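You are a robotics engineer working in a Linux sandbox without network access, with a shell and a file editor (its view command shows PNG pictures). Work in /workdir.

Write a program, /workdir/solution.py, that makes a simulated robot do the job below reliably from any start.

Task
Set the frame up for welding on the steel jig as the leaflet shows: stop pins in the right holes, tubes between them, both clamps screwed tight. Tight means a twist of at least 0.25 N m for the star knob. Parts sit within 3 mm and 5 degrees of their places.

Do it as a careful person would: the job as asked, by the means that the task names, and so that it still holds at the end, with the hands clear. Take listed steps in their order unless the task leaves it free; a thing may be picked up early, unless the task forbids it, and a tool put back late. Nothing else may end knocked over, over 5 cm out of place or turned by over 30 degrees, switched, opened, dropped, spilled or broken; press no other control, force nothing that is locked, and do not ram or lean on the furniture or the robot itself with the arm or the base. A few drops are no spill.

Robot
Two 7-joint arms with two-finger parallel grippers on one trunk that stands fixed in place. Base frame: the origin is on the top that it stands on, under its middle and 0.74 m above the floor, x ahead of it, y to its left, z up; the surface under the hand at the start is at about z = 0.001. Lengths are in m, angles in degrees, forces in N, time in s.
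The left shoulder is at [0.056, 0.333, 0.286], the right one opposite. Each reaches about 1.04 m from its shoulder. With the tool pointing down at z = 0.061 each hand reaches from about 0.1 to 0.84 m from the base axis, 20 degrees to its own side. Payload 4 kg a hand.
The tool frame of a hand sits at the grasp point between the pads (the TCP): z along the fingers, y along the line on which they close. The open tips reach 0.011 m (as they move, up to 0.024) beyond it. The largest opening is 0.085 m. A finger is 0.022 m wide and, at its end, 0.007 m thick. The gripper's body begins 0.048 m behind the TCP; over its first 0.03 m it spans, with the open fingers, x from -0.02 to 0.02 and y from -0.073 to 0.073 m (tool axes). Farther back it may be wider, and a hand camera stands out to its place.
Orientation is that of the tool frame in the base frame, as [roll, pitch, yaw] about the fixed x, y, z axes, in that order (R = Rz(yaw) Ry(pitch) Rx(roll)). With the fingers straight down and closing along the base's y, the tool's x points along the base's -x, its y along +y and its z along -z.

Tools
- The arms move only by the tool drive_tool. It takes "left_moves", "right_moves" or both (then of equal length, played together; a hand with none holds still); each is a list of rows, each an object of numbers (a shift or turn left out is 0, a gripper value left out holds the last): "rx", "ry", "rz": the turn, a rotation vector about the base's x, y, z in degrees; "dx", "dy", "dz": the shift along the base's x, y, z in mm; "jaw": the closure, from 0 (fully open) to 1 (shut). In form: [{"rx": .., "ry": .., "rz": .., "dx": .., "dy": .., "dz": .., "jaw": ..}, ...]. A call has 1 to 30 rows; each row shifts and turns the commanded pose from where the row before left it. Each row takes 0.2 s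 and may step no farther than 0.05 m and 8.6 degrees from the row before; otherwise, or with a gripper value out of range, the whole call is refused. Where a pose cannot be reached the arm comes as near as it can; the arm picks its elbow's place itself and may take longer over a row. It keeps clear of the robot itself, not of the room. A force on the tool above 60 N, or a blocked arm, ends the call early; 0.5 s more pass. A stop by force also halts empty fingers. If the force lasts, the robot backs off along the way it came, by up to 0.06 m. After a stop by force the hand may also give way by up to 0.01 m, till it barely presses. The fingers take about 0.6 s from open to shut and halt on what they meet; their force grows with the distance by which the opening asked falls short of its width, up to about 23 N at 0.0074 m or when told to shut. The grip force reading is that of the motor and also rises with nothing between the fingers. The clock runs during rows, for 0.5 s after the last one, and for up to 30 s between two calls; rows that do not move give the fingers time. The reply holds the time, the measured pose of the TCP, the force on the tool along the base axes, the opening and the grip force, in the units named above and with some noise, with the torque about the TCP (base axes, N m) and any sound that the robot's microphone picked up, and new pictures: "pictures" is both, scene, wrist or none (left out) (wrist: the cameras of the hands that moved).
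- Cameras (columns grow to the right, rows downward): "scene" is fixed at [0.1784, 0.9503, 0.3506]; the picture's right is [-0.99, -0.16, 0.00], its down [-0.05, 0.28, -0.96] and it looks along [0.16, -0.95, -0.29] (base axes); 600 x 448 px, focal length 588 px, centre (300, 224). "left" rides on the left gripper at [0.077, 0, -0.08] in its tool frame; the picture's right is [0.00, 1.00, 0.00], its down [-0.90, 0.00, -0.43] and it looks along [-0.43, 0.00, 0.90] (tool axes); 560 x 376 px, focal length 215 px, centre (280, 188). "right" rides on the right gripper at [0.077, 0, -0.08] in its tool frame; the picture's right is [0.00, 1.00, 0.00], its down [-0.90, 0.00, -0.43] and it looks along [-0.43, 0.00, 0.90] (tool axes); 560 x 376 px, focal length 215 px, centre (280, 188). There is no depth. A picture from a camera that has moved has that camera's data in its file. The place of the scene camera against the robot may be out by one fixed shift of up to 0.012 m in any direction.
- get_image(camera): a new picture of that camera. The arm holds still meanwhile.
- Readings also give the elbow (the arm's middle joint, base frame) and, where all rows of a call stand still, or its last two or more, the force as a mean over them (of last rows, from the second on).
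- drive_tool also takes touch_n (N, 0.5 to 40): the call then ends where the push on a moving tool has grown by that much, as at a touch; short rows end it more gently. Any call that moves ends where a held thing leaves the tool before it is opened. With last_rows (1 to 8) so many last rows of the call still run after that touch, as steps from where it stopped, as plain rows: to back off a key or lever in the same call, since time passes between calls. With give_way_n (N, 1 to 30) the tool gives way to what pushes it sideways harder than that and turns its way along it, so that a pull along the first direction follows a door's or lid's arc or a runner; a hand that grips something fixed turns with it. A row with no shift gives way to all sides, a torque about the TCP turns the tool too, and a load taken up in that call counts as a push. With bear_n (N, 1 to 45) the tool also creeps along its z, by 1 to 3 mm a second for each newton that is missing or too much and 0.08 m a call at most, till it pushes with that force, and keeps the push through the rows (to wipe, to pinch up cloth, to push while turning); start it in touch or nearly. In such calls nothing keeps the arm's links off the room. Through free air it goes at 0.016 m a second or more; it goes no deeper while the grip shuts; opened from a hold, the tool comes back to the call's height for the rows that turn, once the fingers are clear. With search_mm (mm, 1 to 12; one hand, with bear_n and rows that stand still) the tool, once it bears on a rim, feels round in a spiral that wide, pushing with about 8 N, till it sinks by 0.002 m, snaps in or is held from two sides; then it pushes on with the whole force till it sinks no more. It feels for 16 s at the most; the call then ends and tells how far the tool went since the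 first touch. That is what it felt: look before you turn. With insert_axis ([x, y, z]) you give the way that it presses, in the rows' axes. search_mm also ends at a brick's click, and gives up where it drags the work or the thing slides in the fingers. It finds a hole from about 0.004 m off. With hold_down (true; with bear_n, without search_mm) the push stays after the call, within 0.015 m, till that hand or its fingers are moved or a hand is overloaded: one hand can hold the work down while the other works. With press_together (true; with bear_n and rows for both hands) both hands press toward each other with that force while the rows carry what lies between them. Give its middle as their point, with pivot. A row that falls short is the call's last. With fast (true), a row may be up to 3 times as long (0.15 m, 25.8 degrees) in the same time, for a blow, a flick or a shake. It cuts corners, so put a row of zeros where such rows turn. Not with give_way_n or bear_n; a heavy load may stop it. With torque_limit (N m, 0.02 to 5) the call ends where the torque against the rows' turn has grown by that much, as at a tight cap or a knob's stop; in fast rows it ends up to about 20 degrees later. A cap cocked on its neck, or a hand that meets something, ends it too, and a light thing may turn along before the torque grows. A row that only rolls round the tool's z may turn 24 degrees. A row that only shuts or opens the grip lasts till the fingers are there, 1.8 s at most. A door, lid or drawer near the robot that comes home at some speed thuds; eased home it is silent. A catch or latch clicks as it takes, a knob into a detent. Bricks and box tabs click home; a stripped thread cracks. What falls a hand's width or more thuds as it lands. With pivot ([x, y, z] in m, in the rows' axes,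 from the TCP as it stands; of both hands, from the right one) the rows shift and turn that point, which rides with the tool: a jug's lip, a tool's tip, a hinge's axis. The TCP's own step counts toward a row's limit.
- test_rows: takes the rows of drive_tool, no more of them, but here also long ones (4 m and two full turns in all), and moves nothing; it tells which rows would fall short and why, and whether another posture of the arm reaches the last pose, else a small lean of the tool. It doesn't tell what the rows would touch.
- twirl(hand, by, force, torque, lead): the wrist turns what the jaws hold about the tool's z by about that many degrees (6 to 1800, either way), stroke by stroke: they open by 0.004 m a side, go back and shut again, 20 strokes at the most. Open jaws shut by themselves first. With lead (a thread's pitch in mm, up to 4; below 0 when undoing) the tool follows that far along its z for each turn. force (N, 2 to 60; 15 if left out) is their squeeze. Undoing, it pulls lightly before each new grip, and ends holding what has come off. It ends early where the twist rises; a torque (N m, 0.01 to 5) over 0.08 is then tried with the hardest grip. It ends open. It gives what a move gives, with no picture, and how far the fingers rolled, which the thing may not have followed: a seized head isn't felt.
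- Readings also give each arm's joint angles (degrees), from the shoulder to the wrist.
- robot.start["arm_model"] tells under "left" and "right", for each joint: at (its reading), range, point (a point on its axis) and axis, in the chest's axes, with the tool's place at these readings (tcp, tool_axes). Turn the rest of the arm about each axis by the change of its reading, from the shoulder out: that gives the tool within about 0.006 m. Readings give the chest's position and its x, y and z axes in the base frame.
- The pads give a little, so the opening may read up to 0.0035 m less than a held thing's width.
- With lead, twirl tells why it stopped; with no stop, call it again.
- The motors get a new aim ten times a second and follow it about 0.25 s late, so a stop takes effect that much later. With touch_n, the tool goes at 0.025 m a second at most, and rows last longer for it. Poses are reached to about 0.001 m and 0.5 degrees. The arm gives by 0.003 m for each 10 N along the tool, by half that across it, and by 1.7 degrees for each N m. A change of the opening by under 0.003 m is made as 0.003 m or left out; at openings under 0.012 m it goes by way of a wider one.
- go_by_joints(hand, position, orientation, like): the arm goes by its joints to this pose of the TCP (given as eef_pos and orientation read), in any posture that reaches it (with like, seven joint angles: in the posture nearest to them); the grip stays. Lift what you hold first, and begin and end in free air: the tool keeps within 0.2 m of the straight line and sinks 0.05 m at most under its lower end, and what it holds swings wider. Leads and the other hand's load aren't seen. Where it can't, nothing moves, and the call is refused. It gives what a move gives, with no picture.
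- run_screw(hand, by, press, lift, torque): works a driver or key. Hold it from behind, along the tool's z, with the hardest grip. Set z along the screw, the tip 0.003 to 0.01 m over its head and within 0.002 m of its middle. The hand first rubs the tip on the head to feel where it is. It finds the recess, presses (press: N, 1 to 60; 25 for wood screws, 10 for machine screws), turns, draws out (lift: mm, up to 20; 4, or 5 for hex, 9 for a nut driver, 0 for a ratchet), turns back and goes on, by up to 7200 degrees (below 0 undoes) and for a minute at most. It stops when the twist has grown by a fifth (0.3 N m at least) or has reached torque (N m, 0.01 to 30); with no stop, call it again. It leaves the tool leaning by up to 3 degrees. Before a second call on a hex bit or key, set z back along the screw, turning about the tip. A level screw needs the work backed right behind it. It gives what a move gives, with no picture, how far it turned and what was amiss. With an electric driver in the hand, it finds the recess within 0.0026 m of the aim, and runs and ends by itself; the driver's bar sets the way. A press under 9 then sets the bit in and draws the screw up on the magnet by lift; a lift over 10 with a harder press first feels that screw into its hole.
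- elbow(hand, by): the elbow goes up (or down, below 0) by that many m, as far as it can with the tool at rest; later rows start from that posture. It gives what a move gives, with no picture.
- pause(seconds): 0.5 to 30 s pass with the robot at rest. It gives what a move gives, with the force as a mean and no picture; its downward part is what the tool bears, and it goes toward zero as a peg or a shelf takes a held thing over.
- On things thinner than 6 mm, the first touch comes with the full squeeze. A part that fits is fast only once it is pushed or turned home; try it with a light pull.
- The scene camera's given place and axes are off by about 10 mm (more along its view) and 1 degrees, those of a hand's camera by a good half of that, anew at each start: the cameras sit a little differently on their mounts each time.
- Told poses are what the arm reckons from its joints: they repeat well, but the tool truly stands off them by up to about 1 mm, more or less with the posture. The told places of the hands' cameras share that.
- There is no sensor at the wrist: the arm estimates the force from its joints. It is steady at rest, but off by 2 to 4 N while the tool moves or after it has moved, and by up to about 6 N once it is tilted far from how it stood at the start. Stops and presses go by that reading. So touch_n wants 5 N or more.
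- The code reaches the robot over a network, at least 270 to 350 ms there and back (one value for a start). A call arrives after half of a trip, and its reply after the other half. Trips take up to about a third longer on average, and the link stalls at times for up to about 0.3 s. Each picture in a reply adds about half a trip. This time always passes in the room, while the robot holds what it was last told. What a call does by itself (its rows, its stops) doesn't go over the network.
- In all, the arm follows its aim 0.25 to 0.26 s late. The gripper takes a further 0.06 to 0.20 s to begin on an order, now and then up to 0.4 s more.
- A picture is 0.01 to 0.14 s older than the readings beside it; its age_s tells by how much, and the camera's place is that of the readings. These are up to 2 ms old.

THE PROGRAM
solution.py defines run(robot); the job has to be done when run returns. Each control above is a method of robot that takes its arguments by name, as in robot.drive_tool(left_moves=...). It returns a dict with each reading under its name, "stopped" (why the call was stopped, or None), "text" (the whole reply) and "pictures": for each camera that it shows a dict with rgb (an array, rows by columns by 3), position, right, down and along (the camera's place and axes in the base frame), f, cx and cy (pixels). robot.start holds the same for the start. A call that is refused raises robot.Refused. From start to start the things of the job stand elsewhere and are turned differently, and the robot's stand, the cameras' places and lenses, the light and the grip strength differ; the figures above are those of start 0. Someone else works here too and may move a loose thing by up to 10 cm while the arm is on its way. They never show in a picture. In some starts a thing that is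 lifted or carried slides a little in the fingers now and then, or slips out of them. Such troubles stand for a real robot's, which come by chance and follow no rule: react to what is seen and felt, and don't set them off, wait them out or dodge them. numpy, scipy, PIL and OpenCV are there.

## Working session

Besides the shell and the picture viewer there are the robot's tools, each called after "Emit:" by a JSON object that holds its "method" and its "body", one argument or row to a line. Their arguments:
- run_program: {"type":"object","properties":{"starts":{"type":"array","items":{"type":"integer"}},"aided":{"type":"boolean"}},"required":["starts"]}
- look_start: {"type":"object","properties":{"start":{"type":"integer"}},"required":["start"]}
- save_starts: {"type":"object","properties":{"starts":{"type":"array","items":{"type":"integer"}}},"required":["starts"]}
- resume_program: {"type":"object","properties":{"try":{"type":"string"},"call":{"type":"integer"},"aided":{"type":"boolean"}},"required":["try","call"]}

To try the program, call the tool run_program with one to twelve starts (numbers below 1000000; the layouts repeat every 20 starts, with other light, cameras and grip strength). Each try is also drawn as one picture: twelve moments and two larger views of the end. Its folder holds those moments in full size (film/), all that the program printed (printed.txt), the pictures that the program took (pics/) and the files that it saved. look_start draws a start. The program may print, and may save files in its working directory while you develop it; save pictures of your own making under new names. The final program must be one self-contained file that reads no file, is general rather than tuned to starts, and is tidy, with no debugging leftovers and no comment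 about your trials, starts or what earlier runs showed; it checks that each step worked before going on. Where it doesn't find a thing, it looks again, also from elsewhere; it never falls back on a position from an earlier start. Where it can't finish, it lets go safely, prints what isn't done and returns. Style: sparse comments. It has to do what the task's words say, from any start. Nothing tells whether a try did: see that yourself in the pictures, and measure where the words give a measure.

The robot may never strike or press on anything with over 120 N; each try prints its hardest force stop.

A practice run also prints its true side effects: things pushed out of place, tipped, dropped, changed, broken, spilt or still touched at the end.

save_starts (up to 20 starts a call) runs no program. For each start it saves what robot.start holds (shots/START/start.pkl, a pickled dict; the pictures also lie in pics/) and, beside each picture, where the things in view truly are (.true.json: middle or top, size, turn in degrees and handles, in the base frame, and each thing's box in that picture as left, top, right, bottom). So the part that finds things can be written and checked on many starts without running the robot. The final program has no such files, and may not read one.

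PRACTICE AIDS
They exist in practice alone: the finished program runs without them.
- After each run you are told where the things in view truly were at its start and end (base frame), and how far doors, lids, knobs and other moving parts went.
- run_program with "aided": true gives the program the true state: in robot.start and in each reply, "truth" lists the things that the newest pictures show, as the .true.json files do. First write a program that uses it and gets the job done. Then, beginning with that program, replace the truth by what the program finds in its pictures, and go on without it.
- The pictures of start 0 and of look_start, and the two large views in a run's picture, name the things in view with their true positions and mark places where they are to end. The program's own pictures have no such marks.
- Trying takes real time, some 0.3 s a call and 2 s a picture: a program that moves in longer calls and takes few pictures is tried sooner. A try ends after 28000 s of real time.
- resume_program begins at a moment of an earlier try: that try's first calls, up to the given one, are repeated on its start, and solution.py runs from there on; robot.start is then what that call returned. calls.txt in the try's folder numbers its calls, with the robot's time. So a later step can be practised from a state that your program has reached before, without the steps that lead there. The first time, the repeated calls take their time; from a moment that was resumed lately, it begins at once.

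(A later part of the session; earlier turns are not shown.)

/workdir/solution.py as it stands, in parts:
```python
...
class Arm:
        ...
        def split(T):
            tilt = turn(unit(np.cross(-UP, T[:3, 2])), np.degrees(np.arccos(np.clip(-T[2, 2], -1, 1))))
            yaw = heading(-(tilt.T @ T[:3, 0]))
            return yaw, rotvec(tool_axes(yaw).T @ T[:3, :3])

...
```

View /workdir/runs/025_start5154/film.png

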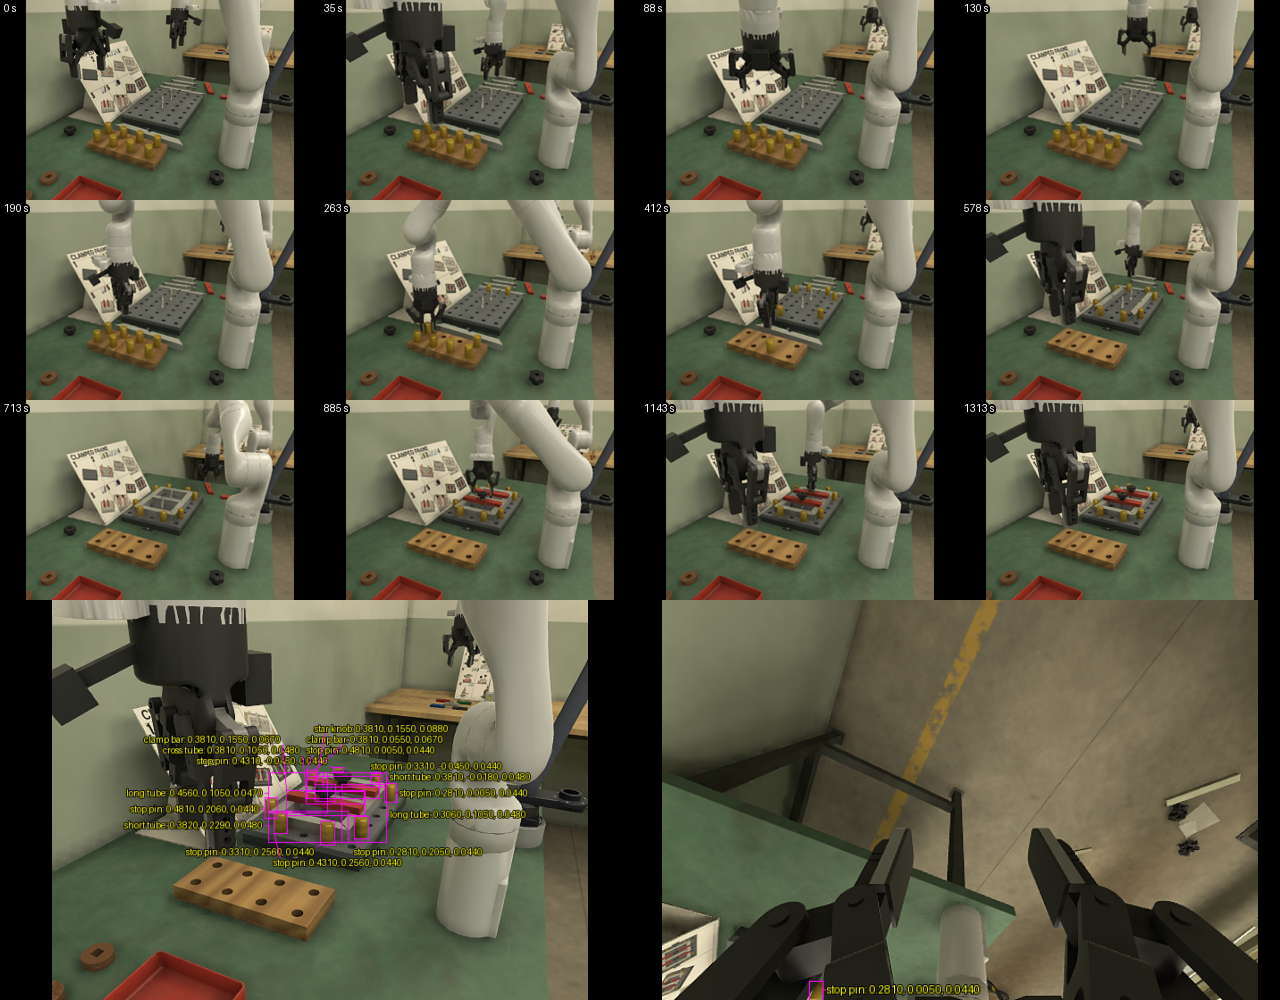

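Emit:
{"method": "run_program", "body": {
  "starts": [7001,7102,7203,7306,7409,7510,7611,7712,7813,7915,8016,8117]
}}

```text
start 7001: the program ran to its end; ended at 1395 s after 571 calls; force stops 0; side effects: none; picture: runs/026_start7001/film.png
truly, at the start (base frame, m): stop pin middle [0.288, 0.464, 0.035], turned -90.0 degrees; stop pin middle [0.35, 0.464, 0.035], turned -90.0 degrees; stop pin middle [0.412, 0.464, 0.035], turned -90.0 degrees; stop pin middle [0.474, 0.464, 0.035], turned -90.0 degrees; stop pin middle [0.288, 0.406, 0.035], turned -90.0 degrees; stop pin middle [0.35, 0.406, 0.035], turned -90.0 degrees; stop pin middle [0.412, 0.406, 0.035], turned -90.0 degrees; stop pin middle [0.474, 0.406, 0.035], turned -90.0 degrees; long tube middle [0.395, 0.33, 0.013], turned 180.0 degrees; short tube middle [0.471, -0.198, 0.013], turned -1.0 degrees; long tube middle [0.389, -0.126, 0.013], turned 1.0 degrees; short tube middle [0.446, -0.253, 0.013], turned -3.0 degrees; cross tube middle [0.495, -0.312, 0.013], turned 79.0 degrees; clamp bar middle [0.142, -0.143, 0.008], turned 8.0 degrees; clamp bar middle [0.247, -0.314, 0.008], turned 30.0 degrees; star knob middle [0.49, 0.565, 0.014], turned -48.0 degrees
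truly, at the end (base frame, m): stop pin middle [0.281, 0.205, 0.044], turned -145.0 degrees; stop pin middle [0.331, 0.255, 0.044], turned -136.0 degrees; stop pin middle [0.431, 0.255, 0.044], turned -115.0 degrees; stop pin middle [0.481, 0.205, 0.044], turned -128.0 degrees; stop pin middle [0.281, 0.005, 0.044], turned -167.0 degrees; stop pin middle [0.331, -0.045, 0.044], turned -163.0 degrees; stop pin middle [0.431, -0.045, 0.044], turned -147.0 degrees; stop pin middle [0.481, 0.005, 0.044], turned -134.0 degrees; long tube middle [0.456, 0.104, 0.047], turned 90.0 degrees; short tube middle [0.382, 0.229, 0.048], turned 180.0 degrees; long tube middle [0.306, 0.105, 0.048], turned -90.0 degrees; short tube middle [0.381, -0.019, 0.048], turned 0.0 degrees; cross tube middle [0.381, 0.104, 0.048], turned 90.0 degrees; clamp bar middle [0.381, 0.155, 0.067], turned 0.0 degrees; clamp bar middle [0.381, 0.054, 0.067], turned 0.0 degrees; star knob middle [0.381, 0.055, 0.088], turned -164.0 degrees

start 7102: the program ran to its end; ended at 1222 s after 481 calls; force stops 0; side effects: none; picture: runs/026_start7102/film.png
truly, at the start (base frame, m): stop pin middle [0.288, 0.264, 0.035], turned -90.0 degrees; stop pin middle [0.35, 0.264, 0.035], turned -90.0 degrees; stop pin middle [0.412, 0.264, 0.035], turned -90.0 degrees; stop pin middle [0.474, 0.264, 0.035], turned -90.0 degrees; stop pin middle [0.288, 0.206, 0.035], turned -90.0 degrees; stop pin middle [0.35, 0.206, 0.035], turned -90.0 degrees; stop pin middle [0.412, 0.206, 0.035], turned -90.0 degrees; stop pin middle [0.474, 0.206, 0.035], turned -90.0 degrees; long tube middle [0.385, 0.141, 0.013], turned -177.0 degrees; short tube middle [0.506, -0.383, 0.013], turned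 1.0 degrees; long tube middle [0.369, -0.316, 0.013], turned 0.0 degrees; short tube middle [0.434, -0.443, 0.013], turned 8.0 degrees; cross tube middle [0.534, -0.518, 0.013], turned -91.0 degrees; clamp bar middle [0.274, -0.469, 0.008], turned 74.0 degrees; clamp bar middle [0.204, -0.429, 0.008], turned 89.0 degrees; star knob middle [0.156, 0.285, 0.014], turned 156.0 degrees
truly, at the end (base frame, m): stop pin middle [0.281, 0.005, 0.044], turned -97.0 degrees; stop pin middle [0.331, 0.056, 0.044], turned -119.0 degrees; stop pin middle [0.431, 0.056, 0.044], turned -116.0 degrees; stop pin middle [0.481, 0.005, 0.044], turned -118.0 degrees; stop pin middle [0.281, -0.195, 0.044], turned -127.0 degrees; stop pin middle [0.331, -0.245, 0.044], turned -125.0 degrees; stop pin middle [0.431, -0.245, 0.044], turned -129.0 degrees; stop pin middle [0.482, -0.195, 0.044], turned -121.0 degrees; long tube middle [0.306, -0.094, 0.047], turned -90.0 degrees; short tube middle [0.383, 0.03, 0.048], turned -180.0 degrees; long tube middle [0.456, -0.095, 0.048], turned 90.0 degrees; short tube middle [0.381, -0.219, 0.048], turned 0.0 degrees; cross tube middle [0.382, -0.094, 0.048], turned -90.0 degrees; clamp bar middle [0.382, -0.144, 0.067], turned -180.0 degrees; clamp bar middle [0.38, -0.045, 0.067], turned -180.0 degrees; star knob middle [0.381, -0.145, 0.088], turned 65.0 degrees

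start 7203: the program ran to its end; ended at 1498 s after 587 calls; force stops 0; side effects: none; picture: runs/026_start7203/film.png
truly, at the start (base frame, m): stop pin middle [0.288, 0.364, 0.035], turned -90.0 degrees; stop pin middle [0.35, 0.364, 0.035], turned -90.0 degrees; stop pin middle [0.412, 0.364, 0.035], turned -90.0 degrees; stop pin middle [0.474, 0.364, 0.035], turned -90.0 degrees; stop pin middle [0.288, 0.306, 0.035], turned -90.0 degrees; stop pin middle [0.35, 0.306, 0.035], turned -90.0 degrees; stop pin middle [0.412, 0.306, 0.035], turned -90.0 degrees; stop pin middle [0.474, 0.306, 0.035], turned -90.0 degrees; long tube middle [0.403, 0.239, 0.013], turned 178.0 degrees; short tube middle [0.454, -0.288, 0.013], turned 4.0 degrees; long tube middle [0.376, -0.231, 0.013], turned -4.0 degrees; short tube middle [0.502, -0.35, 0.013], turned -4.0 degrees; cross tube middle [0.462, -0.444, 0.013], turned -104.0 degrees; clamp bar middle [0.115, -0.048, 0.008], turned -72.0 degrees; clamp bar middle [0.245, -0.326, 0.008], turned 3.0 degrees; star knob middle [0.64, 0.346, 0.014], turned -122.0 degrees
truly, at the end (base frame, m): stop pin middle [0.281, 0.105, 0.044], turned -143.0 degrees; stop pin middle [0.331, 0.155, 0.044], turned -131.0 degrees; stop pin middle [0.431, 0.155, 0.044], turned -122.0 degrees; stop pin middle [0.481, 0.105, 0.044], turned -128.0 degrees; stop pin middle [0.28, -0.095, 0.044], turned -101.0 degrees; stop pin middle [0.331, -0.145, 0.044], turned -152.0 degrees; stop pin middle [0.431, -0.145, 0.044], turned -142.0 degrees; stop pin middle [0.481, -0.095, 0.044], turned -138.0 degrees; long tube middle [0.456, 0.005, 0.047], turned 90.0 degrees; short tube middle [0.381, 0.129, 0.048],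 turned -180.0 degrees; long tube middle [0.306, 0.005, 0.048], turned -90.0 degrees; short tube middle [0.381, -0.118, 0.048], turned 0.0 degrees; cross tube middle [0.381, 0.005, 0.048], turned -90.0 degrees; clamp bar middle [0.382, 0.055, 0.067], turned 0.0 degrees; clamp bar middle [0.381, -0.045, 0.067], turned 0.0 degrees; star knob middle [0.381, -0.045, 0.088], turned 78.0 degrees

start 7306: the program ran to its end; ended at 2297 s after 847 calls; force stops 0; side effects: none; picture: runs/026_start7306/film.png
truly, at the start (base frame, m): stop pin middle [0.188, 0.364, 0.035], turned -90.0 degrees; stop pin middle [0.25, 0.364, 0.035], turned -90.0 degrees; stop pin middle [0.312, 0.364, 0.035], turned -90.0 degrees; stop pin middle [0.374, 0.364, 0.035], turned -90.0 degrees; stop pin middle [0.188, 0.306, 0.035], turned -90.0 degrees; stop pin middle [0.25, 0.306, 0.035], turned -90.0 degrees; stop pin middle [0.312, 0.306, 0.035], turned -90.0 degrees; stop pin middle [0.374, 0.306, 0.035], turned -90.0 degrees; long tube middle [0.164, 0.235, 0.013], turned -180.0 degrees; short tube middle [0.329, -0.284, 0.013], turned 3.0 degrees; long tube middle [0.307, -0.221, 0.013], turned 7.0 degrees; short tube middle [0.264, -0.352, 0.013], turned -6.0 degrees; cross tube middle [0.268, -0.427, 0.013], turned -80.0 degrees; clamp bar middle [0.045, -0.169, 0.008], turned -116.0 degrees; clamp bar middle [-0.06, -0.35, 0.008], turned -78.0 degrees; star knob middle [0.087, 0.079, 0.014], turned -124.0 degrees
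truly, at the end (base frame, m): stop pin middle [0.181, 0.105, 0.044], turned -117.0 degrees; stop pin middle [0.231, 0.155, 0.044], turned -139.0 degrees; stop pin middle [0.331, 0.155, 0.044], turned -136.0 degrees; stop pin middle [0.381, 0.105, 0.044], turned -131.0 degrees; stop pin middle [0.181, -0.095, 0.044], turned -76.0 degrees; stop pin middle [0.231, -0.145, 0.044], turned -106.0 degrees; stop pin middle [0.331, -0.145, 0.044], turned -144.0 degrees; stop pin middle [0.381, -0.095, 0.044], turned -141.0 degrees; long tube middle [0.207, 0.005, 0.048], turned -90.0 degrees; short tube middle [0.282, 0.129, 0.048], turned 180.0 degrees; long tube middle [0.356, 0.005, 0.048], turned 90.0 degrees; short tube middle [0.281, -0.119, 0.048], turned 0.0 degrees; cross tube middle [0.28, 0.005, 0.048], turned -90.0 degrees; clamp bar middle [0.281, 0.054, 0.067], turned 0.0 degrees; clamp bar middle [0.28, -0.045, 0.067], turned 180.0 degrees; star knob middle [0.281, 0.055, 0.088], turned -163.0 degrees

start 7409: the program ran to its end; ended at 1381 s after 540 calls; force stops 0; side effects: none; picture: runs/026_start7409/film.png
truly, at the start (base frame, m): stop pin middle [0.288, 0.064, 0.035], turned -90.0 degrees; stop pin middle [0.35, 0.064, 0.035], turned -90.0 degrees; stop pin middle [0.412, 0.064, 0.035], turned -90.0 degrees; stop pin middle [0.474, 0.064, 0.035], turned -90.0 degrees; stop pin middle [0.288, 0.006, 0.035], turned -90.0 degrees; stop pin middle [0.35, 0.006, 0.035], turned -90.0 degrees; stop pin middle [0.412, 0.006, 0.035], turned -90.0 degrees; stop pin middle [0.474, 0.006, 0.035], turned -90.0 degrees; long tube middle [0.346, -0.067, 0.013], turned -175.0 degrees; short tube middle [0.468, -0.591, 0.013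], turned 4.0 degrees; long tube middle [0.376, -0.518, 0.013], turned -2.0 degrees; short tube middle [0.467, -0.651, 0.013], turned 4.0 degrees; cross tube middle [0.535, -0.717, 0.013], turned -89.0 degrees; clamp bar middle [0.267, -0.692, 0.008], turned -128.0 degrees; star knob middle [0.134, 0.061, 0.014], turned -161.0 degrees; star knob middle [0.209, 0.082, 0.014], turned -2.0 degrees
truly, at the end (base frame, m): stop pin middle [0.281, -0.195, 0.044], turned -116.0 degrees; stop pin middle [0.331, -0.145, 0.044], turned -111.0 degrees; stop pin middle [0.431, -0.145, 0.044], turned -118.0 degrees; stop pin middle [0.482, -0.195, 0.044], turned -124.0 degrees; stop pin middle [0.281, -0.395, 0.044], turned -147.0 degrees; stop pin middle [0.331, -0.445, 0.044], turned -156.0 degrees; stop pin middle [0.431, -0.445, 0.044], turned -145.0 degrees; stop pin middle [0.482, -0.395, 0.044], turned -144.0 degrees; long tube middle [0.307, -0.294, 0.048], turned -90.0 degrees; short tube middle [0.382, -0.171, 0.048], turned -180.0 degrees; long tube middle [0.456, -0.295, 0.047], turned 90.0 degrees; short tube middle [0.382, -0.418, 0.048], turned 0.0 degrees; cross tube middle [0.382, -0.294, 0.048], turned -90.0 degrees; clamp bar middle [0.381, -0.245, 0.067], turned 0.0 degrees; clamp bar middle [0.382, -0.345, 0.067], turned 0.0 degrees; star knob middle [0.381, -0.345, 0.088], turned 79.0 degrees

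start 7510: the program ran to its end; ended at 1352 s after 541 calls; force stops 0; side effects: none; picture: runs/026_start7510/film.png
truly, at the start (base frame, m): stop pin middle [0.238, 0.214, 0.035], turned -90.0 degrees; stop pin middle [0.3, 0.214, 0.035], turned -90.0 degrees; stop pin middle [0.362, 0.214, 0.035], turned -90.0 degrees; stop pin middle [0.424, 0.214, 0.035], turned -90.0 degrees; stop pin middle [0.238, 0.156, 0.035], turned -90.0 degrees; stop pin middle [0.3, 0.156, 0.035], turned -90.0 degrees; stop pin middle [0.362, 0.156, 0.035], turned -90.0 degrees; stop pin middle [0.424, 0.156, 0.035], turned -90.0 degrees; long tube middle [0.288, 0.1, 0.013], turned 177.0 degrees; short tube middle [0.43, -0.435, 0.013], turned -11.0 degrees; long tube middle [0.276, -0.368, 0.013], turned -2.0 degrees; short tube middle [0.411, -0.497, 0.013], turned 4.0 degrees; cross tube middle [0.403, -0.579, 0.013], turned -107.0 degrees; clamp bar middle [0.228, -0.496, 0.008], turned 69.0 degrees; clamp bar middle [0.051, -0.492, 0.008], turned 123.0 degrees; star knob middle [0.471, 0.277, 0.014], turned 22.0 degrees
truly, at the end (base frame, m): stop pin middle [0.231, -0.045, 0.044], turned -104.0 degrees; stop pin middle [0.281, 0.006, 0.044], turned -101.0 degrees; stop pin middle [0.381, 0.005, 0.044], turned -100.0 degrees; stop pin middle [0.431, -0.045, 0.044], turned -115.0 degrees; stop pin middle [0.231, -0.245, 0.044], turned -116.0 degrees; stop pin middle [0.281, -0.295, 0.044], turned -131.0 degrees; stop pin middle [0.381, -0.295, 0.044], turned -142.0 degrees; stop pin middle [0.431, -0.245, 0.044], turned -128.0 degrees; long tube middle [0.257, -0.144, 0.047], turned -90.0 degrees; short tube middle [0.333, -0.021, 0.048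], turned -180.0 degrees; long tube middle [0.406, -0.146, 0.048], turned 90.0 degrees; short tube middle [0.33, -0.268, 0.048], turned 0.0 degrees; cross tube middle [0.332, -0.145, 0.048], turned -91.0 degrees; clamp bar middle [0.332, -0.095, 0.067], turned -180.0 degrees; clamp bar middle [0.332, -0.195, 0.067], turned -180.0 degrees; star knob middle [0.331, -0.195, 0.088], turned -100.0 degrees

start 7611: the program ran to its end; ended at 1315 s after 510 calls; force stops 0; side effects: none; picture: runs/026_start7611/film.png
truly, at the start (base frame, m): stop pin middle [0.288, 0.414, 0.035], turned -90.0 degrees; stop pin middle [0.35, 0.414, 0.035], turned -90.0 degrees; stop pin middle [0.412, 0.414, 0.035], turned -90.0 degrees; stop pin middle [0.474, 0.414, 0.035], turned -90.0 degrees; stop pin middle [0.288, 0.356, 0.035], turned -90.0 degrees; stop pin middle [0.35, 0.356, 0.035], turned -90.0 degrees; stop pin middle [0.412, 0.356, 0.035], turned -90.0 degrees; stop pin middle [0.474, 0.356, 0.035], turned -90.0 degrees; long tube middle [0.315, 0.279, 0.013], turned 177.0 degrees; short tube middle [0.452, -0.245, 0.013], turned -2.0 degrees; long tube middle [0.341, -0.19, 0.013], turned -3.0 degrees; short tube middle [0.478, -0.318, 0.013], turned -14.0 degrees; cross tube middle [0.527, -0.389, 0.013], turned 85.0 degrees; clamp bar middle [0.186, -0.008, 0.008], turned 74.0 degrees; clamp bar middle [0.275, -0.34, 0.008], turned -97.0 degrees; star knob middle [0.625, 0.305, 0.014], turned 140.0 degrees
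truly, at the end (base frame, m): stop pin middle [0.28, 0.155, 0.044], turned -146.0 degrees; stop pin middle [0.331, 0.205, 0.044], turned -135.0 degrees; stop pin middle [0.431, 0.205, 0.044], turned -119.0 degrees; stop pin middle [0.481, 0.155, 0.044], turned -118.0 degrees; stop pin middle [0.281, -0.045, 0.044], turned -137.0 degrees; stop pin middle [0.331, -0.095, 0.044], turned -151.0 degrees; stop pin middle [0.431, -0.095, 0.044], turned -150.0 degrees; stop pin middle [0.481, -0.045, 0.044], turned -138.0 degrees; long tube middle [0.456, 0.054, 0.047], turned 90.0 degrees; short tube middle [0.381, 0.179, 0.048], turned -180.0 degrees; long tube middle [0.306, 0.056, 0.048], turned -90.0 degrees; short tube middle [0.38, -0.069, 0.048], turned 0.0 degrees; cross tube middle [0.38, 0.055, 0.048], turned 90.0 degrees; clamp bar middle [0.381, 0.105, 0.067], turned 0.0 degrees; clamp bar middle [0.38, 0.004, 0.067], turned 0.0 degrees; star knob middle [0.381, 0.005, 0.088], turned 70.0 degrees

start 7712: the program ran to its end; ended at 1325 s after 522 calls; force stops 0; side effects: none; picture: runs/026_start7712/film.png
truly, at the start (base frame, m): stop pin middle [0.188, 0.164, 0.035], turned -90.0 degrees; stop pin middle [0.25, 0.164, 0.035], turned -90.0 degrees; stop pin middle [0.312, 0.164, 0.035], turned -90.0 degrees; stop pin middle [0.374, 0.164, 0.035], turned -90.0 degrees; stop pin middle [0.188, 0.106, 0.035], turned -90.0 degrees; stop pin middle [0.25, 0.106, 0.035], turned -90.0 degrees; stop pin middle [0.312, 0.106, 0.035], turned -90.0 degrees; stop pin middle [0.374, 0.106, 0.035], turned -90.0 degrees; long tube middle [0.354, 0.035, 0.013], turned -179.0 degrees; short tube middle [0.387, -0.498, 0.013], turned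 -4.0 degrees; long tube middle [0.227, -0.445, 0.013], turned 0.0 degrees; short tube middle [0.329, -0.561, 0.013], turned -8.0 degrees; cross tube middle [0.383, -0.643, 0.013], turned -109.0 degrees; clamp bar middle [0.181, -0.587, 0.008], turned -98.0 degrees; clamp bar middle [0.079, -0.558, 0.008], turned -84.0 degrees; star knob middle [0.029, 0.206, 0.014], turned 93.0 degrees
truly, at the end (base frame, m): stop pin middle [0.181, -0.095, 0.044], turned -100.0 degrees; stop pin middle [0.181, -0.295, 0.044], turned -16.0 degrees; stop pin middle [0.232, -0.345, 0.044], turned -155.0 degrees; stop pin middle [0.332, -0.345, 0.044], turned -147.0 degrees; stop pin middle [0.382, -0.295, 0.044], turned -137.0 degrees; long tube middle [0.356, -0.195, 0.047], turned 90.0 degrees; long tube middle [0.206, -0.196, 0.048], turned -90.0 degrees; short tube middle [0.281, -0.318, 0.048], turned 0.0 degrees; cross tube middle [0.282, -0.195, 0.048], turned -90.0 degrees; clamp bar middle [0.281, -0.145, 0.067], turned 0.0 degrees; clamp bar middle [0.281, -0.245, 0.067], turned 0.0 degrees; star knob middle [0.281, -0.245, 0.088], turned 24.0 degrees; star knob middle [0.281, -0.145, 0.088], turned -100.0 degrees; roll guard middle [0.151, 0.615, 0.022], turned -90.0 degrees; wire drive leaflet middle [0.539, 0.595, 0.133], turned -90.0 degrees; rusty drive roll middle [0.396, 0.415, 0.007], turned -90.0 degrees

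start 7813: the program ran to its end; ended at 1274 s after 509 calls; force stops 0; side effects: none; picture: runs/026_start7813/film.png
truly, at the start (base frame, m): stop pin middle [0.288, 0.364, 0.035], turned -90.0 degrees; stop pin middle [0.35, 0.364, 0.035], turned -90.0 degrees; stop pin middle [0.412, 0.364, 0.035], turned -90.0 degrees; stop pin middle [0.474, 0.364, 0.035], turned -90.0 degrees; stop pin middle [0.288, 0.306, 0.035], turned -90.0 degrees; stop pin middle [0.35, 0.306, 0.035], turned -90.0 degrees; stop pin middle [0.412, 0.306, 0.035], turned -90.0 degrees; stop pin middle [0.474, 0.306, 0.035], turned -90.0 degrees; long tube middle [0.366, 0.236, 0.013], turned -174.0 degrees; short tube middle [0.486, -0.299, 0.013], turned 3.0 degrees; long tube middle [0.459, -0.236, 0.013], turned -1.0 degrees; short tube middle [0.436, -0.363, 0.013], turned 0.0 degrees; cross tube middle [0.421, -0.428, 0.013], turned -104.0 degrees; clamp bar middle [0.25, -0.383, 0.008], turned -37.0 degrees; star knob middle [0.172, 0.206, 0.014], turned 149.0 degrees; star knob middle [0.241, 0.447, 0.014], turned 70.0 degrees
truly, at the end (base frame, m): stop pin middle [0.281, 0.105, 0.044], turned -148.0 degrees; stop pin middle [0.331, 0.156, 0.044], turned -130.0 degrees; stop pin middle [0.431, 0.156, 0.044], turned -120.0 degrees; stop pin middle [0.481, 0.105, 0.044], turned -118.0 degrees; stop pin middle [0.281, -0.095, 0.044], turned -114.0 degrees; stop pin middle [0.331, -0.145, 0.044], turned -150.0 degrees; stop pin middle [0.431, -0.145, 0.044], turned -146.0 degrees; stop pin middle [0.481, -0.095, 0.044], turned -131.0 degrees; long tube middle [0.306, 0.006, 0.048], turned -90.0 degrees; short tube middle [0.381, 0.13, 0.048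], turned -180.0 degrees; long tube middle [0.456, 0.005, 0.048], turned 90.0 degrees; short tube middle [0.381, -0.119, 0.048], turned 0.0 degrees; cross tube middle [0.38, 0.005, 0.048], turned -90.0 degrees; clamp bar middle [0.381, 0.055, 0.067], turned -180.0 degrees; clamp bar middle [0.382, -0.044, 0.067], turned 0.0 degrees; star knob middle [0.381, 0.055, 0.088], turned 74.0 degrees

start 7915: the program ran to its end; ended at 1339 s after 542 calls; force stops 0; side effects: none; picture: runs/026_start7915/film.png
truly, at the start (base frame, m): stop pin middle [0.288, 0.264, 0.035], turned -90.0 degrees; stop pin middle [0.35, 0.264, 0.035], turned -90.0 degrees; stop pin middle [0.412, 0.264, 0.035], turned -90.0 degrees; stop pin middle [0.474, 0.264, 0.035], turned -90.0 degrees; stop pin middle [0.288, 0.206, 0.035], turned -90.0 degrees; stop pin middle [0.35, 0.206, 0.035], turned -90.0 degrees; stop pin middle [0.412, 0.206, 0.035], turned -90.0 degrees; stop pin middle [0.474, 0.206, 0.035], turned -90.0 degrees; long tube middle [0.359, 0.134, 0.013], turned 179.0 degrees; short tube middle [0.469, -0.381, 0.013], turned 3.0 degrees; long tube middle [0.314, -0.301, 0.013], turned -12.0 degrees; short tube middle [0.488, -0.443, 0.013], turned -2.0 degrees; cross tube middle [0.458, -0.521, 0.013], turned -71.0 degrees; clamp bar middle [0.13, -0.47, 0.008], turned 117.0 degrees; clamp bar middle [0.304, -0.487, 0.008], turned -99.0 degrees; star knob middle [0.647, 0.238, 0.014], turned -44.0 degrees
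truly, at the end (base frame, m): stop pin middle [0.281, 0.005, 0.044], turned -105.0 degrees; stop pin middle [0.331, 0.055, 0.044], turned -123.0 degrees; stop pin middle [0.431, 0.056, 0.044], turned -114.0 degrees; stop pin middle [0.481, 0.005, 0.044], turned -114.0 degrees; stop pin middle [0.281, -0.195, 0.044], turned -135.0 degrees; stop pin middle [0.331, -0.245, 0.044], turned -132.0 degrees; stop pin middle [0.431, -0.245, 0.044], turned -125.0 degrees; stop pin middle [0.482, -0.195, 0.044], turned -124.0 degrees; long tube middle [0.456, -0.095, 0.048], turned 90.0 degrees; short tube middle [0.382, 0.029, 0.048], turned -180.0 degrees; long tube middle [0.306, -0.094, 0.048], turned -90.0 degrees; short tube middle [0.381, -0.218, 0.048], turned 0.0 degrees; cross tube middle [0.381, -0.094, 0.048], turned -90.0 degrees; clamp bar middle [0.381, -0.145, 0.067], turned 180.0 degrees; clamp bar middle [0.381, -0.045, 0.067], turned 0.0 degrees; star knob middle [0.381, -0.145, 0.088], turned -88.0 degrees

start 8016: the program ran to its end; ended at 1495 s after 563 calls; force stops 0; side effects: none; picture: runs/026_start8016/film.png
truly, at the start (base frame, m): stop pin middle [0.238, 0.214, 0.035], turned -90.0 degrees; stop pin middle [0.3, 0.214, 0.035], turned -90.0 degrees; stop pin middle [0.362, 0.214, 0.035], turned -90.0 degrees; stop pin middle [0.424, 0.214, 0.035], turned -90.0 degrees; stop pin middle [0.238, 0.156, 0.035], turned -90.0 degrees; stop pin middle [0.3, 0.156, 0.035], turned -90.0 degrees; stop pin middle [0.362, 0.156, 0.035], turned -90.0 degrees; stop pin middle [0.424, 0.156, 0.035], turned -90.0 degrees; long tube middle [0.321, 0.077, 0.013], turned -167.0 degrees; short tube middle [0.39, -0.44, 0.013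], turned 4.0 degrees; long tube middle [0.343, -0.386, 0.013], turned 1.0 degrees; short tube middle [0.382, -0.501, 0.013], turned -1.0 degrees; cross tube middle [0.275, -0.567, 0.013], turned -88.0 degrees; clamp bar middle [-0.007, -0.483, 0.008], turned -41.0 degrees; clamp bar middle [0.168, -0.494, 0.008], turned -86.0 degrees; star knob middle [0.394, 0.314, 0.014], turned 5.0 degrees
truly, at the end (base frame, m): stop pin middle [0.231, -0.045, 0.044], turned -94.0 degrees; stop pin middle [0.281, 0.005, 0.044], turned -100.0 degrees; stop pin middle [0.381, 0.006, 0.044], turned -111.0 degrees; stop pin middle [0.432, -0.045, 0.044], turned -122.0 degrees; stop pin middle [0.232, -0.245, 0.044], turned -120.0 degrees; stop pin middle [0.281, -0.295, 0.044], turned -120.0 degrees; stop pin middle [0.381, -0.295, 0.044], turned -135.0 degrees; stop pin middle [0.431, -0.245, 0.044], turned -133.0 degrees; long tube middle [0.406, -0.145, 0.047], turned 90.0 degrees; short tube middle [0.332, -0.021, 0.048], turned -180.0 degrees; long tube middle [0.257, -0.145, 0.048], turned -90.0 degrees; short tube middle [0.331, -0.268, 0.048], turned 0.0 degrees; cross tube middle [0.332, -0.145, 0.048], turned -90.0 degrees; clamp bar middle [0.331, -0.195, 0.067], turned 0.0 degrees; clamp bar middle [0.331, -0.094, 0.067], turned 0.0 degrees; star knob middle [0.331, -0.195, 0.088], turned -99.0 degrees

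start 8117: the program ran to its end; ended at 1339 s after 532 calls; force stops 0; side effects: none; picture: runs/026_start8117/film.png
truly, at the start (base frame, m): stop pin middle [0.288, 0.314, 0.035], turned -90.0 degrees; stop pin middle [0.35, 0.314, 0.035], turned -90.0 degrees; stop pin middle [0.412, 0.314, 0.035], turned -90.0 degrees; stop pin middle [0.474, 0.314, 0.035], turned -90.0 degrees; stop pin middle [0.288, 0.256, 0.035], turned -90.0 degrees; stop pin middle [0.35, 0.256, 0.035], turned -90.0 degrees; stop pin middle [0.412, 0.256, 0.035], turned -90.0 degrees; stop pin middle [0.474, 0.256, 0.035], turned -90.0 degrees; long tube middle [0.416, 0.2, 0.013], turned 179.0 degrees; short tube middle [0.453, -0.348, 0.013], turned -4.0 degrees; long tube middle [0.36, -0.28, 0.013], turned -5.0 degrees; short tube middle [0.425, -0.406, 0.013], turned -178.0 degrees; cross tube middle [0.451, -0.451, 0.013], turned -90.0 degrees; clamp bar middle [0.144, -0.13, 0.008], turned -133.0 degrees; clamp bar middle [0.53, -0.504, 0.008], turned 172.0 degrees; star knob middle [0.225, 0.4, 0.014], turned -164.0 degrees
truly, at the end (base frame, m): stop pin middle [0.281, 0.055, 0.044], turned -93.0 degrees; stop pin middle [0.331, 0.105, 0.044], turned -133.0 degrees; stop pin middle [0.431, 0.106, 0.044], turned -113.0 degrees; stop pin middle [0.481, 0.055, 0.044], turned -126.0 degrees; stop pin middle [0.281, -0.145, 0.044], turned -131.0 degrees; stop pin middle [0.331, -0.195, 0.044], turned -135.0 degrees; stop pin middle [0.431, -0.195, 0.044], turned -137.0 degrees; stop pin middle [0.482, -0.145, 0.044], turned -121.0 degrees; long tube middle [0.456, -0.045, 0.048], turned 90.0 degrees; short tube middle [0.381, 0.079, 0.048],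 turned -180.0 degrees; long tube middle [0.306, -0.045, 0.047], turned -90.0 degrees; short tube middle [0.382, -0.168, 0.048], turned 0.0 degrees; cross tube middle [0.381, -0.045, 0.048], turned -90.0 degrees; clamp bar middle [0.381, 0.005, 0.067], turned -180.0 degrees; clamp bar middle [0.382, -0.095, 0.067], turned -180.0 degrees; star knob middle [0.381, -0.095, 0.088], turned 74.0 degrees
```

```bash
cd /workdir; cat runs/026_*/printed.txt; cmp solution.py runs/026_start7001/solution.py && echo same; python3 - <<'EOF'
import glob,cv2,numpy as np,PIL.Image
ims=[]
for r in sorted(glob.glob('/workdir/runs/026_*')):
    f=max(glob.glob(r+'/pics/*.png'),key=lambda f:int(f.split('/')[-1].split('_')[0]))
    im=(255*(np.asarray(PIL.Image.open(f).convert('RGB'))/255)**.8).astype(np.uint8); cv2.putText(im,r[-4:]+' '+f.split('/')[-1],(5,15),0,.5,(255,255,0)); ims.append(im)
PIL.Image.fromarray(np.vstack([np.hstack(ims[i:i+3]) for i in range(0,12,3)])).save('/workdir/scratch/sh.png')
EOF
```

```text
same
```

View /workdir/scratch/sh.png

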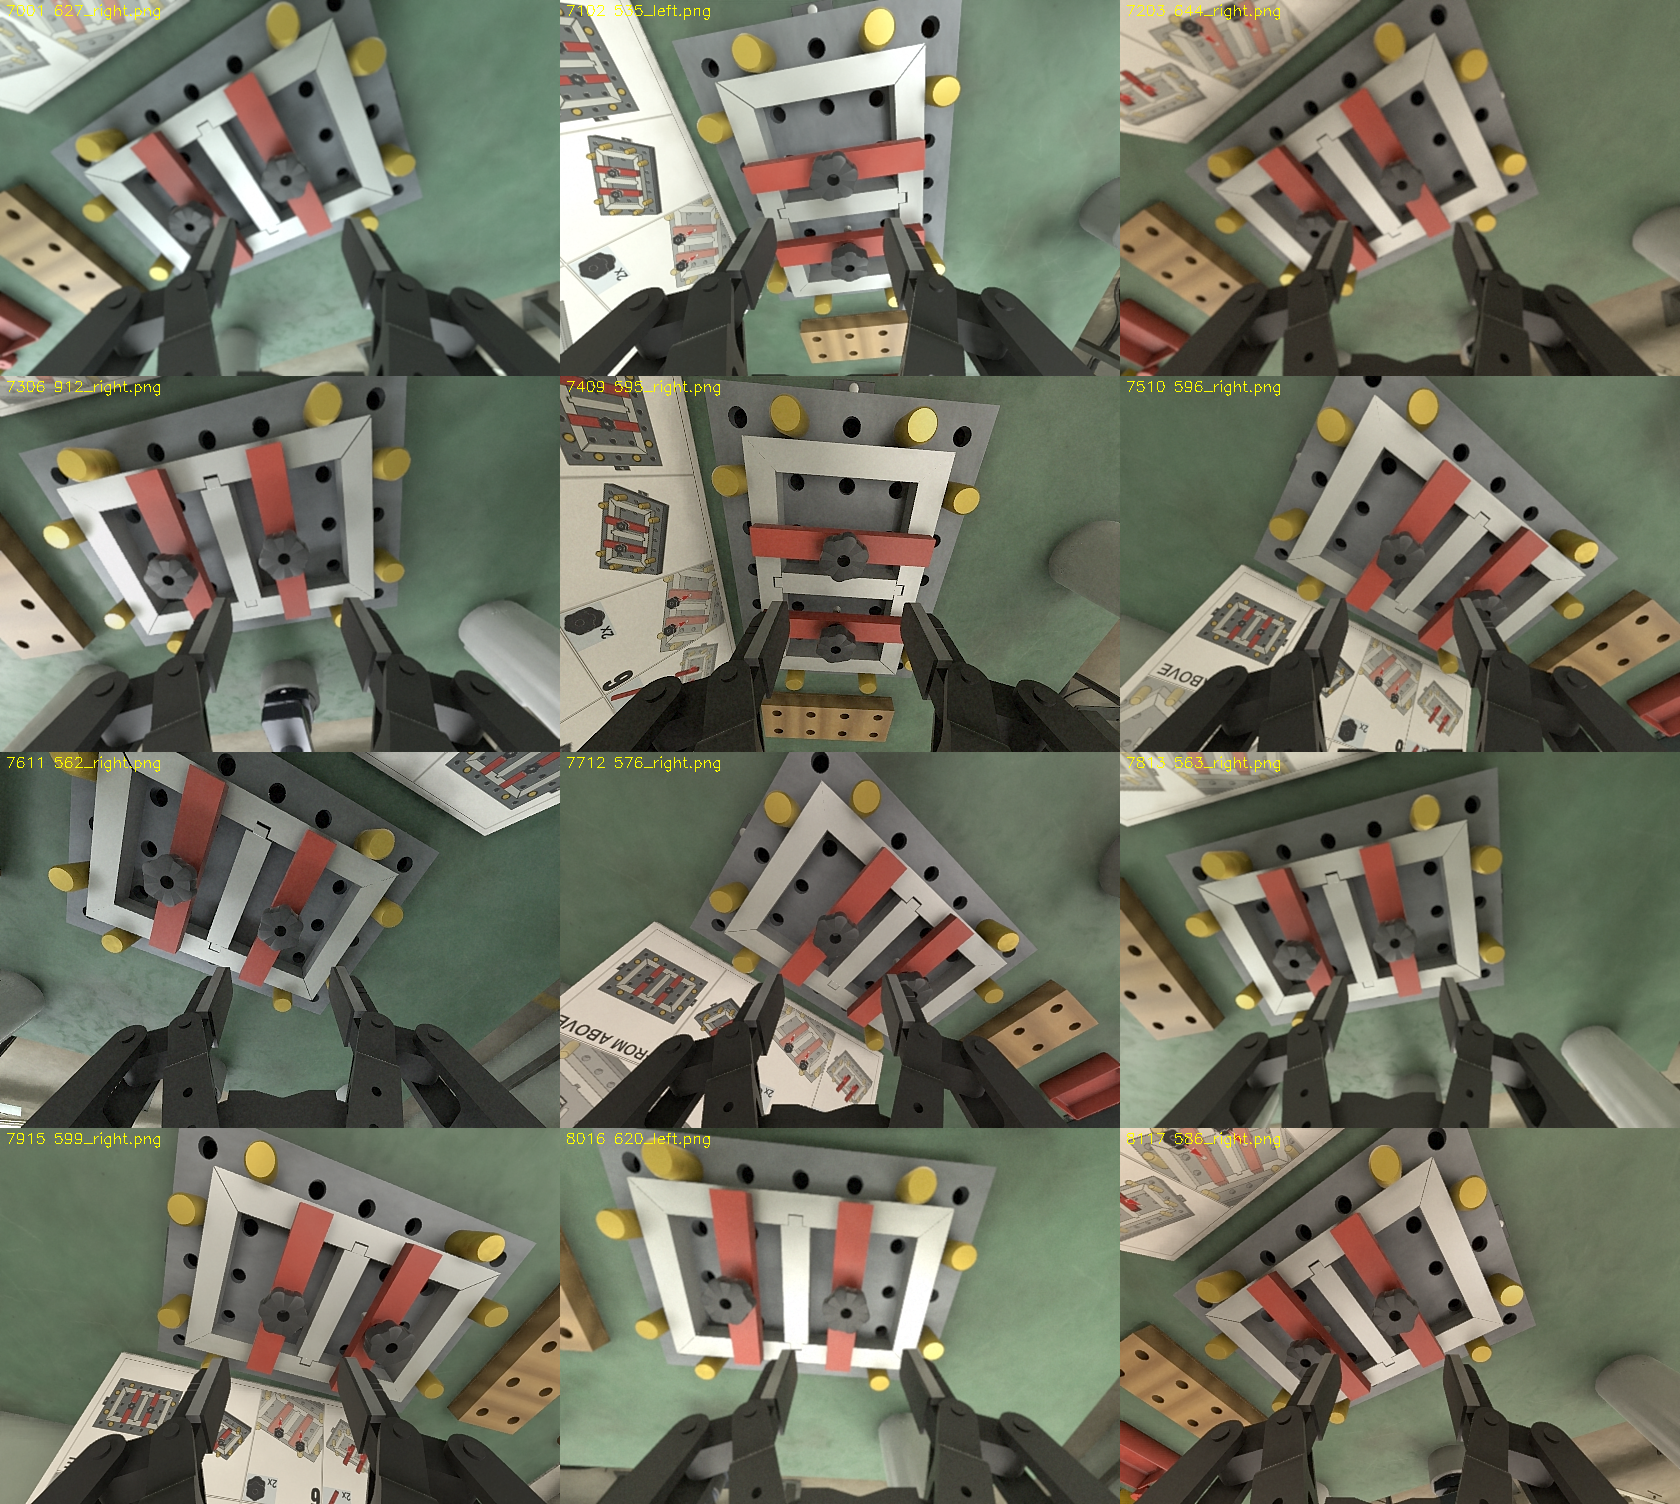

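View /workdir/runs/026_start7306/film.png

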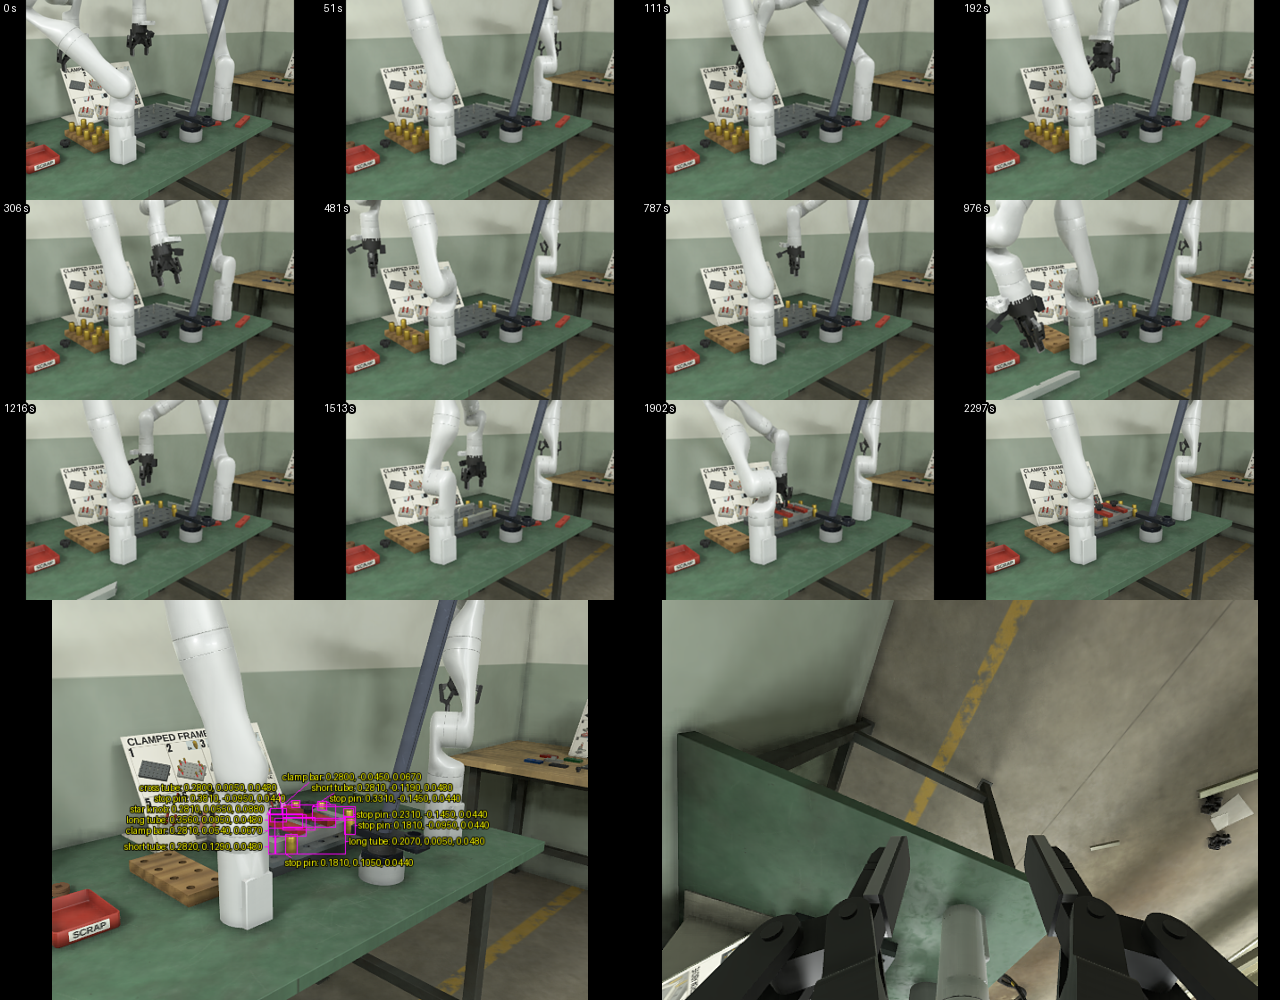

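View /workdir/runs/026_start7712/film.png

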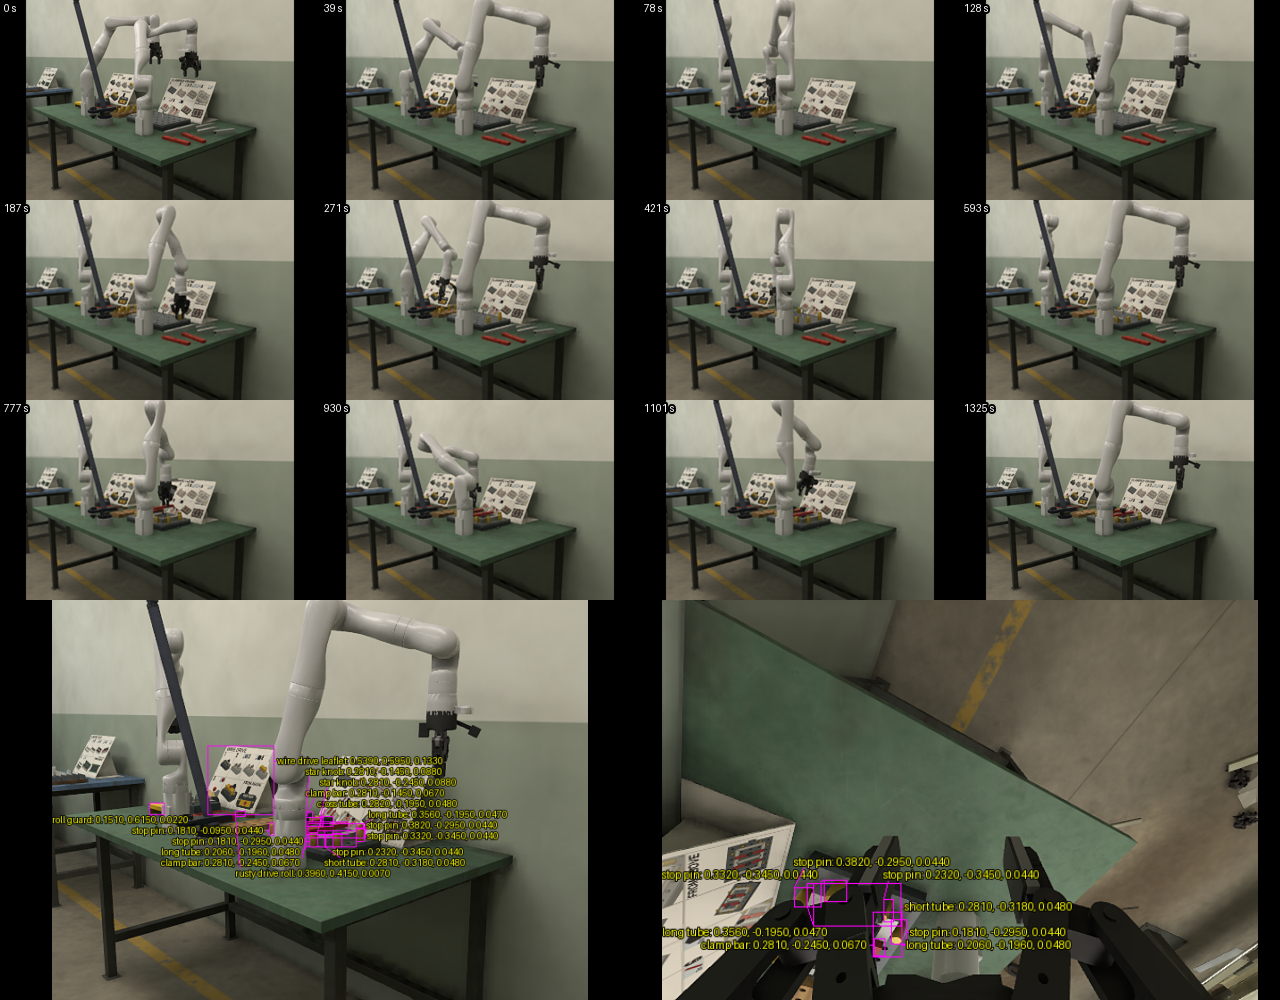

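```bash
cd /workdir && awk '{ $1="";$2="";$3=""; print }' runs/026_*/calls.txt | cut -c1-110 | sed 's/[0-9.]\+/N/g' | sort | uniq -c | sort -rn | head -20; grep -c "" runs/026_start7306/calls.txt; grep -n "DETOUR\|slipped\|TROUBLE" runs/021_start6/log.txt runs/022_start646/log.txt runs/023_start2366/log.txt | cut -c1-210; ls runs/026_start7712/pics/*.png | sed 's/.*\///' | sort -n | tail -16 | tr '\n' ' '
```

```text
   4665    drive_tool
   1677    test_rows
    298    go_by_joints
    105    twirl
847
runs/021_start6/log.txt:61:[112 271s] TROUBLE in home_in : the left arm did not get there: 
runs/021_start6/log.txt:63:[114 274s] TROUBLE in travel : the stop pin slipped out
runs/021_start6/log.txt:114:[160 383s] TROUBLE in pick : the stop pin is not where it was
runs/021_start6/log.txt:118:[160 383s] DETOUR stop pin (330.6 -83.2 45.6 y-175.3 t90.0) ('right', 'pick', '(329.0 -63.3 62.6 y94.7 t180.0)', 'drop', '(501.0 -343.0 27.6 y-60.0 t180.0)', 'gap', 0.037, 'cost', np
runs/021_start6/log.txt:235:[367 796s] TROUBLE in insert : the stop pin slipped out
runs/021_start6/log.txt:351:[498 1192s] DETOUR stop pin (366.2 215.1 10.6 y88.5 t90.0) ('left', 'pick', '(375.2 214.9 20.5 y-91.5 t180.0)', 'drop', '(483.6 389.9 20.5 y120.0 t180.0)', 'gap', 0.07, 'cost', np.fl
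runs/021_start6/log.txt:531:[809 1948s] TROUBLE in insert : the star knob slipped out
runs/021_start6/log.txt:633:[952 2383s] TROUBLE in seek : call budget
451_right.png 461_right.png 464_right.png 469_right.png 473_right.png 483_right.png 488_left.png 495_left.png 508_left.png 512_left.png 533_right.png 537_right.png 544_right.png 556_right.png 560_right.png 576_right.png 
```

```bash
cd /workdir && python3 - <<'EOF'
import glob,cv2,numpy as np,PIL.Image
def get(r,f):
    im=(255*(np.asarray(PIL.Image.open(f).convert('RGB'))/255)**.8).astype(np.uint8); im=cv2.resize(im,(420,282),interpolation=cv2.INTER_AREA); cv2.putText(im,r+' '+f.split('/')[-1],(5,15),0,.5,(255,255,0)); return im
num=lambda f:int(f.split('/')[-1].split('_')[0])
fs=sorted(glob.glob('/workdir/runs/026_start7306/pics/*.png'),key=num)
T={int(l.split()[0]):float(l.split()[1]) for l in open('/workdir/runs/026_start7306/calls.txt')}
print([ (n,t) for n,t in T.items() if 860<t<990][::12]); print([num(f) for f in fs])
sel=[f for f in fs if 375<=num(f)<=520][:22]
ims=[get('7306',f) for f in sel]+[get('7712',glob.glob(f'/workdir/runs/026_start7712/pics/{n}_*.png')[0]) for n in (512,537)]
ims+=[ims[0]*0]*(-len(ims)%4)
PIL.Image.fromarray(np.vstack([np.hstack(ims[i:i+4]) for i in range(0,len(ims),4)])).save('/workdir/scratch/sh.png')
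EOF
```

```text
[(399, 861.1), (411, 909.8), (423, 936.8), (435, 977.6)]
[0, 0, 0, 11, 15, 18, 22, 28, 31, 43, 46, 52, 56, 61, 70, 80, 85, 97, 108, 113, 121, 127, 130, 137, 146, 154, 159, 164, 171, 178, 189, 196, 204, 214, 220, 231, 234, 238, 242, 246, 249, 256, 267, 276, 283, 293, 299, 306, 316, 323, 330, 340, 346, 353, 363, 367, 374, 384, 390, 395, 402, 406, 410, 415, 418, 430, 433, 442, 446, 450, 454, 461, 466, 471, 480, 483, 487, 492, 499, 502, 509, 515, 520, 523, 532, 536, 539, 542, 545, 551, 558, 561, 568, 575, 580, 583, 592, 595, 600, 605, 608, 616, 619, 622, 626, 629, 632, 635, 640, 644, 657, 663, 668, 675, 681, 684, 691, 696, 700, 714, 721, 726, 730, 744, 750, 755, 758, 768, 777, 782, 785, 795, 799, 805, 810, 814, 824, 829, 833, 840, 852, 871, 875, 882, 894, 912]
```

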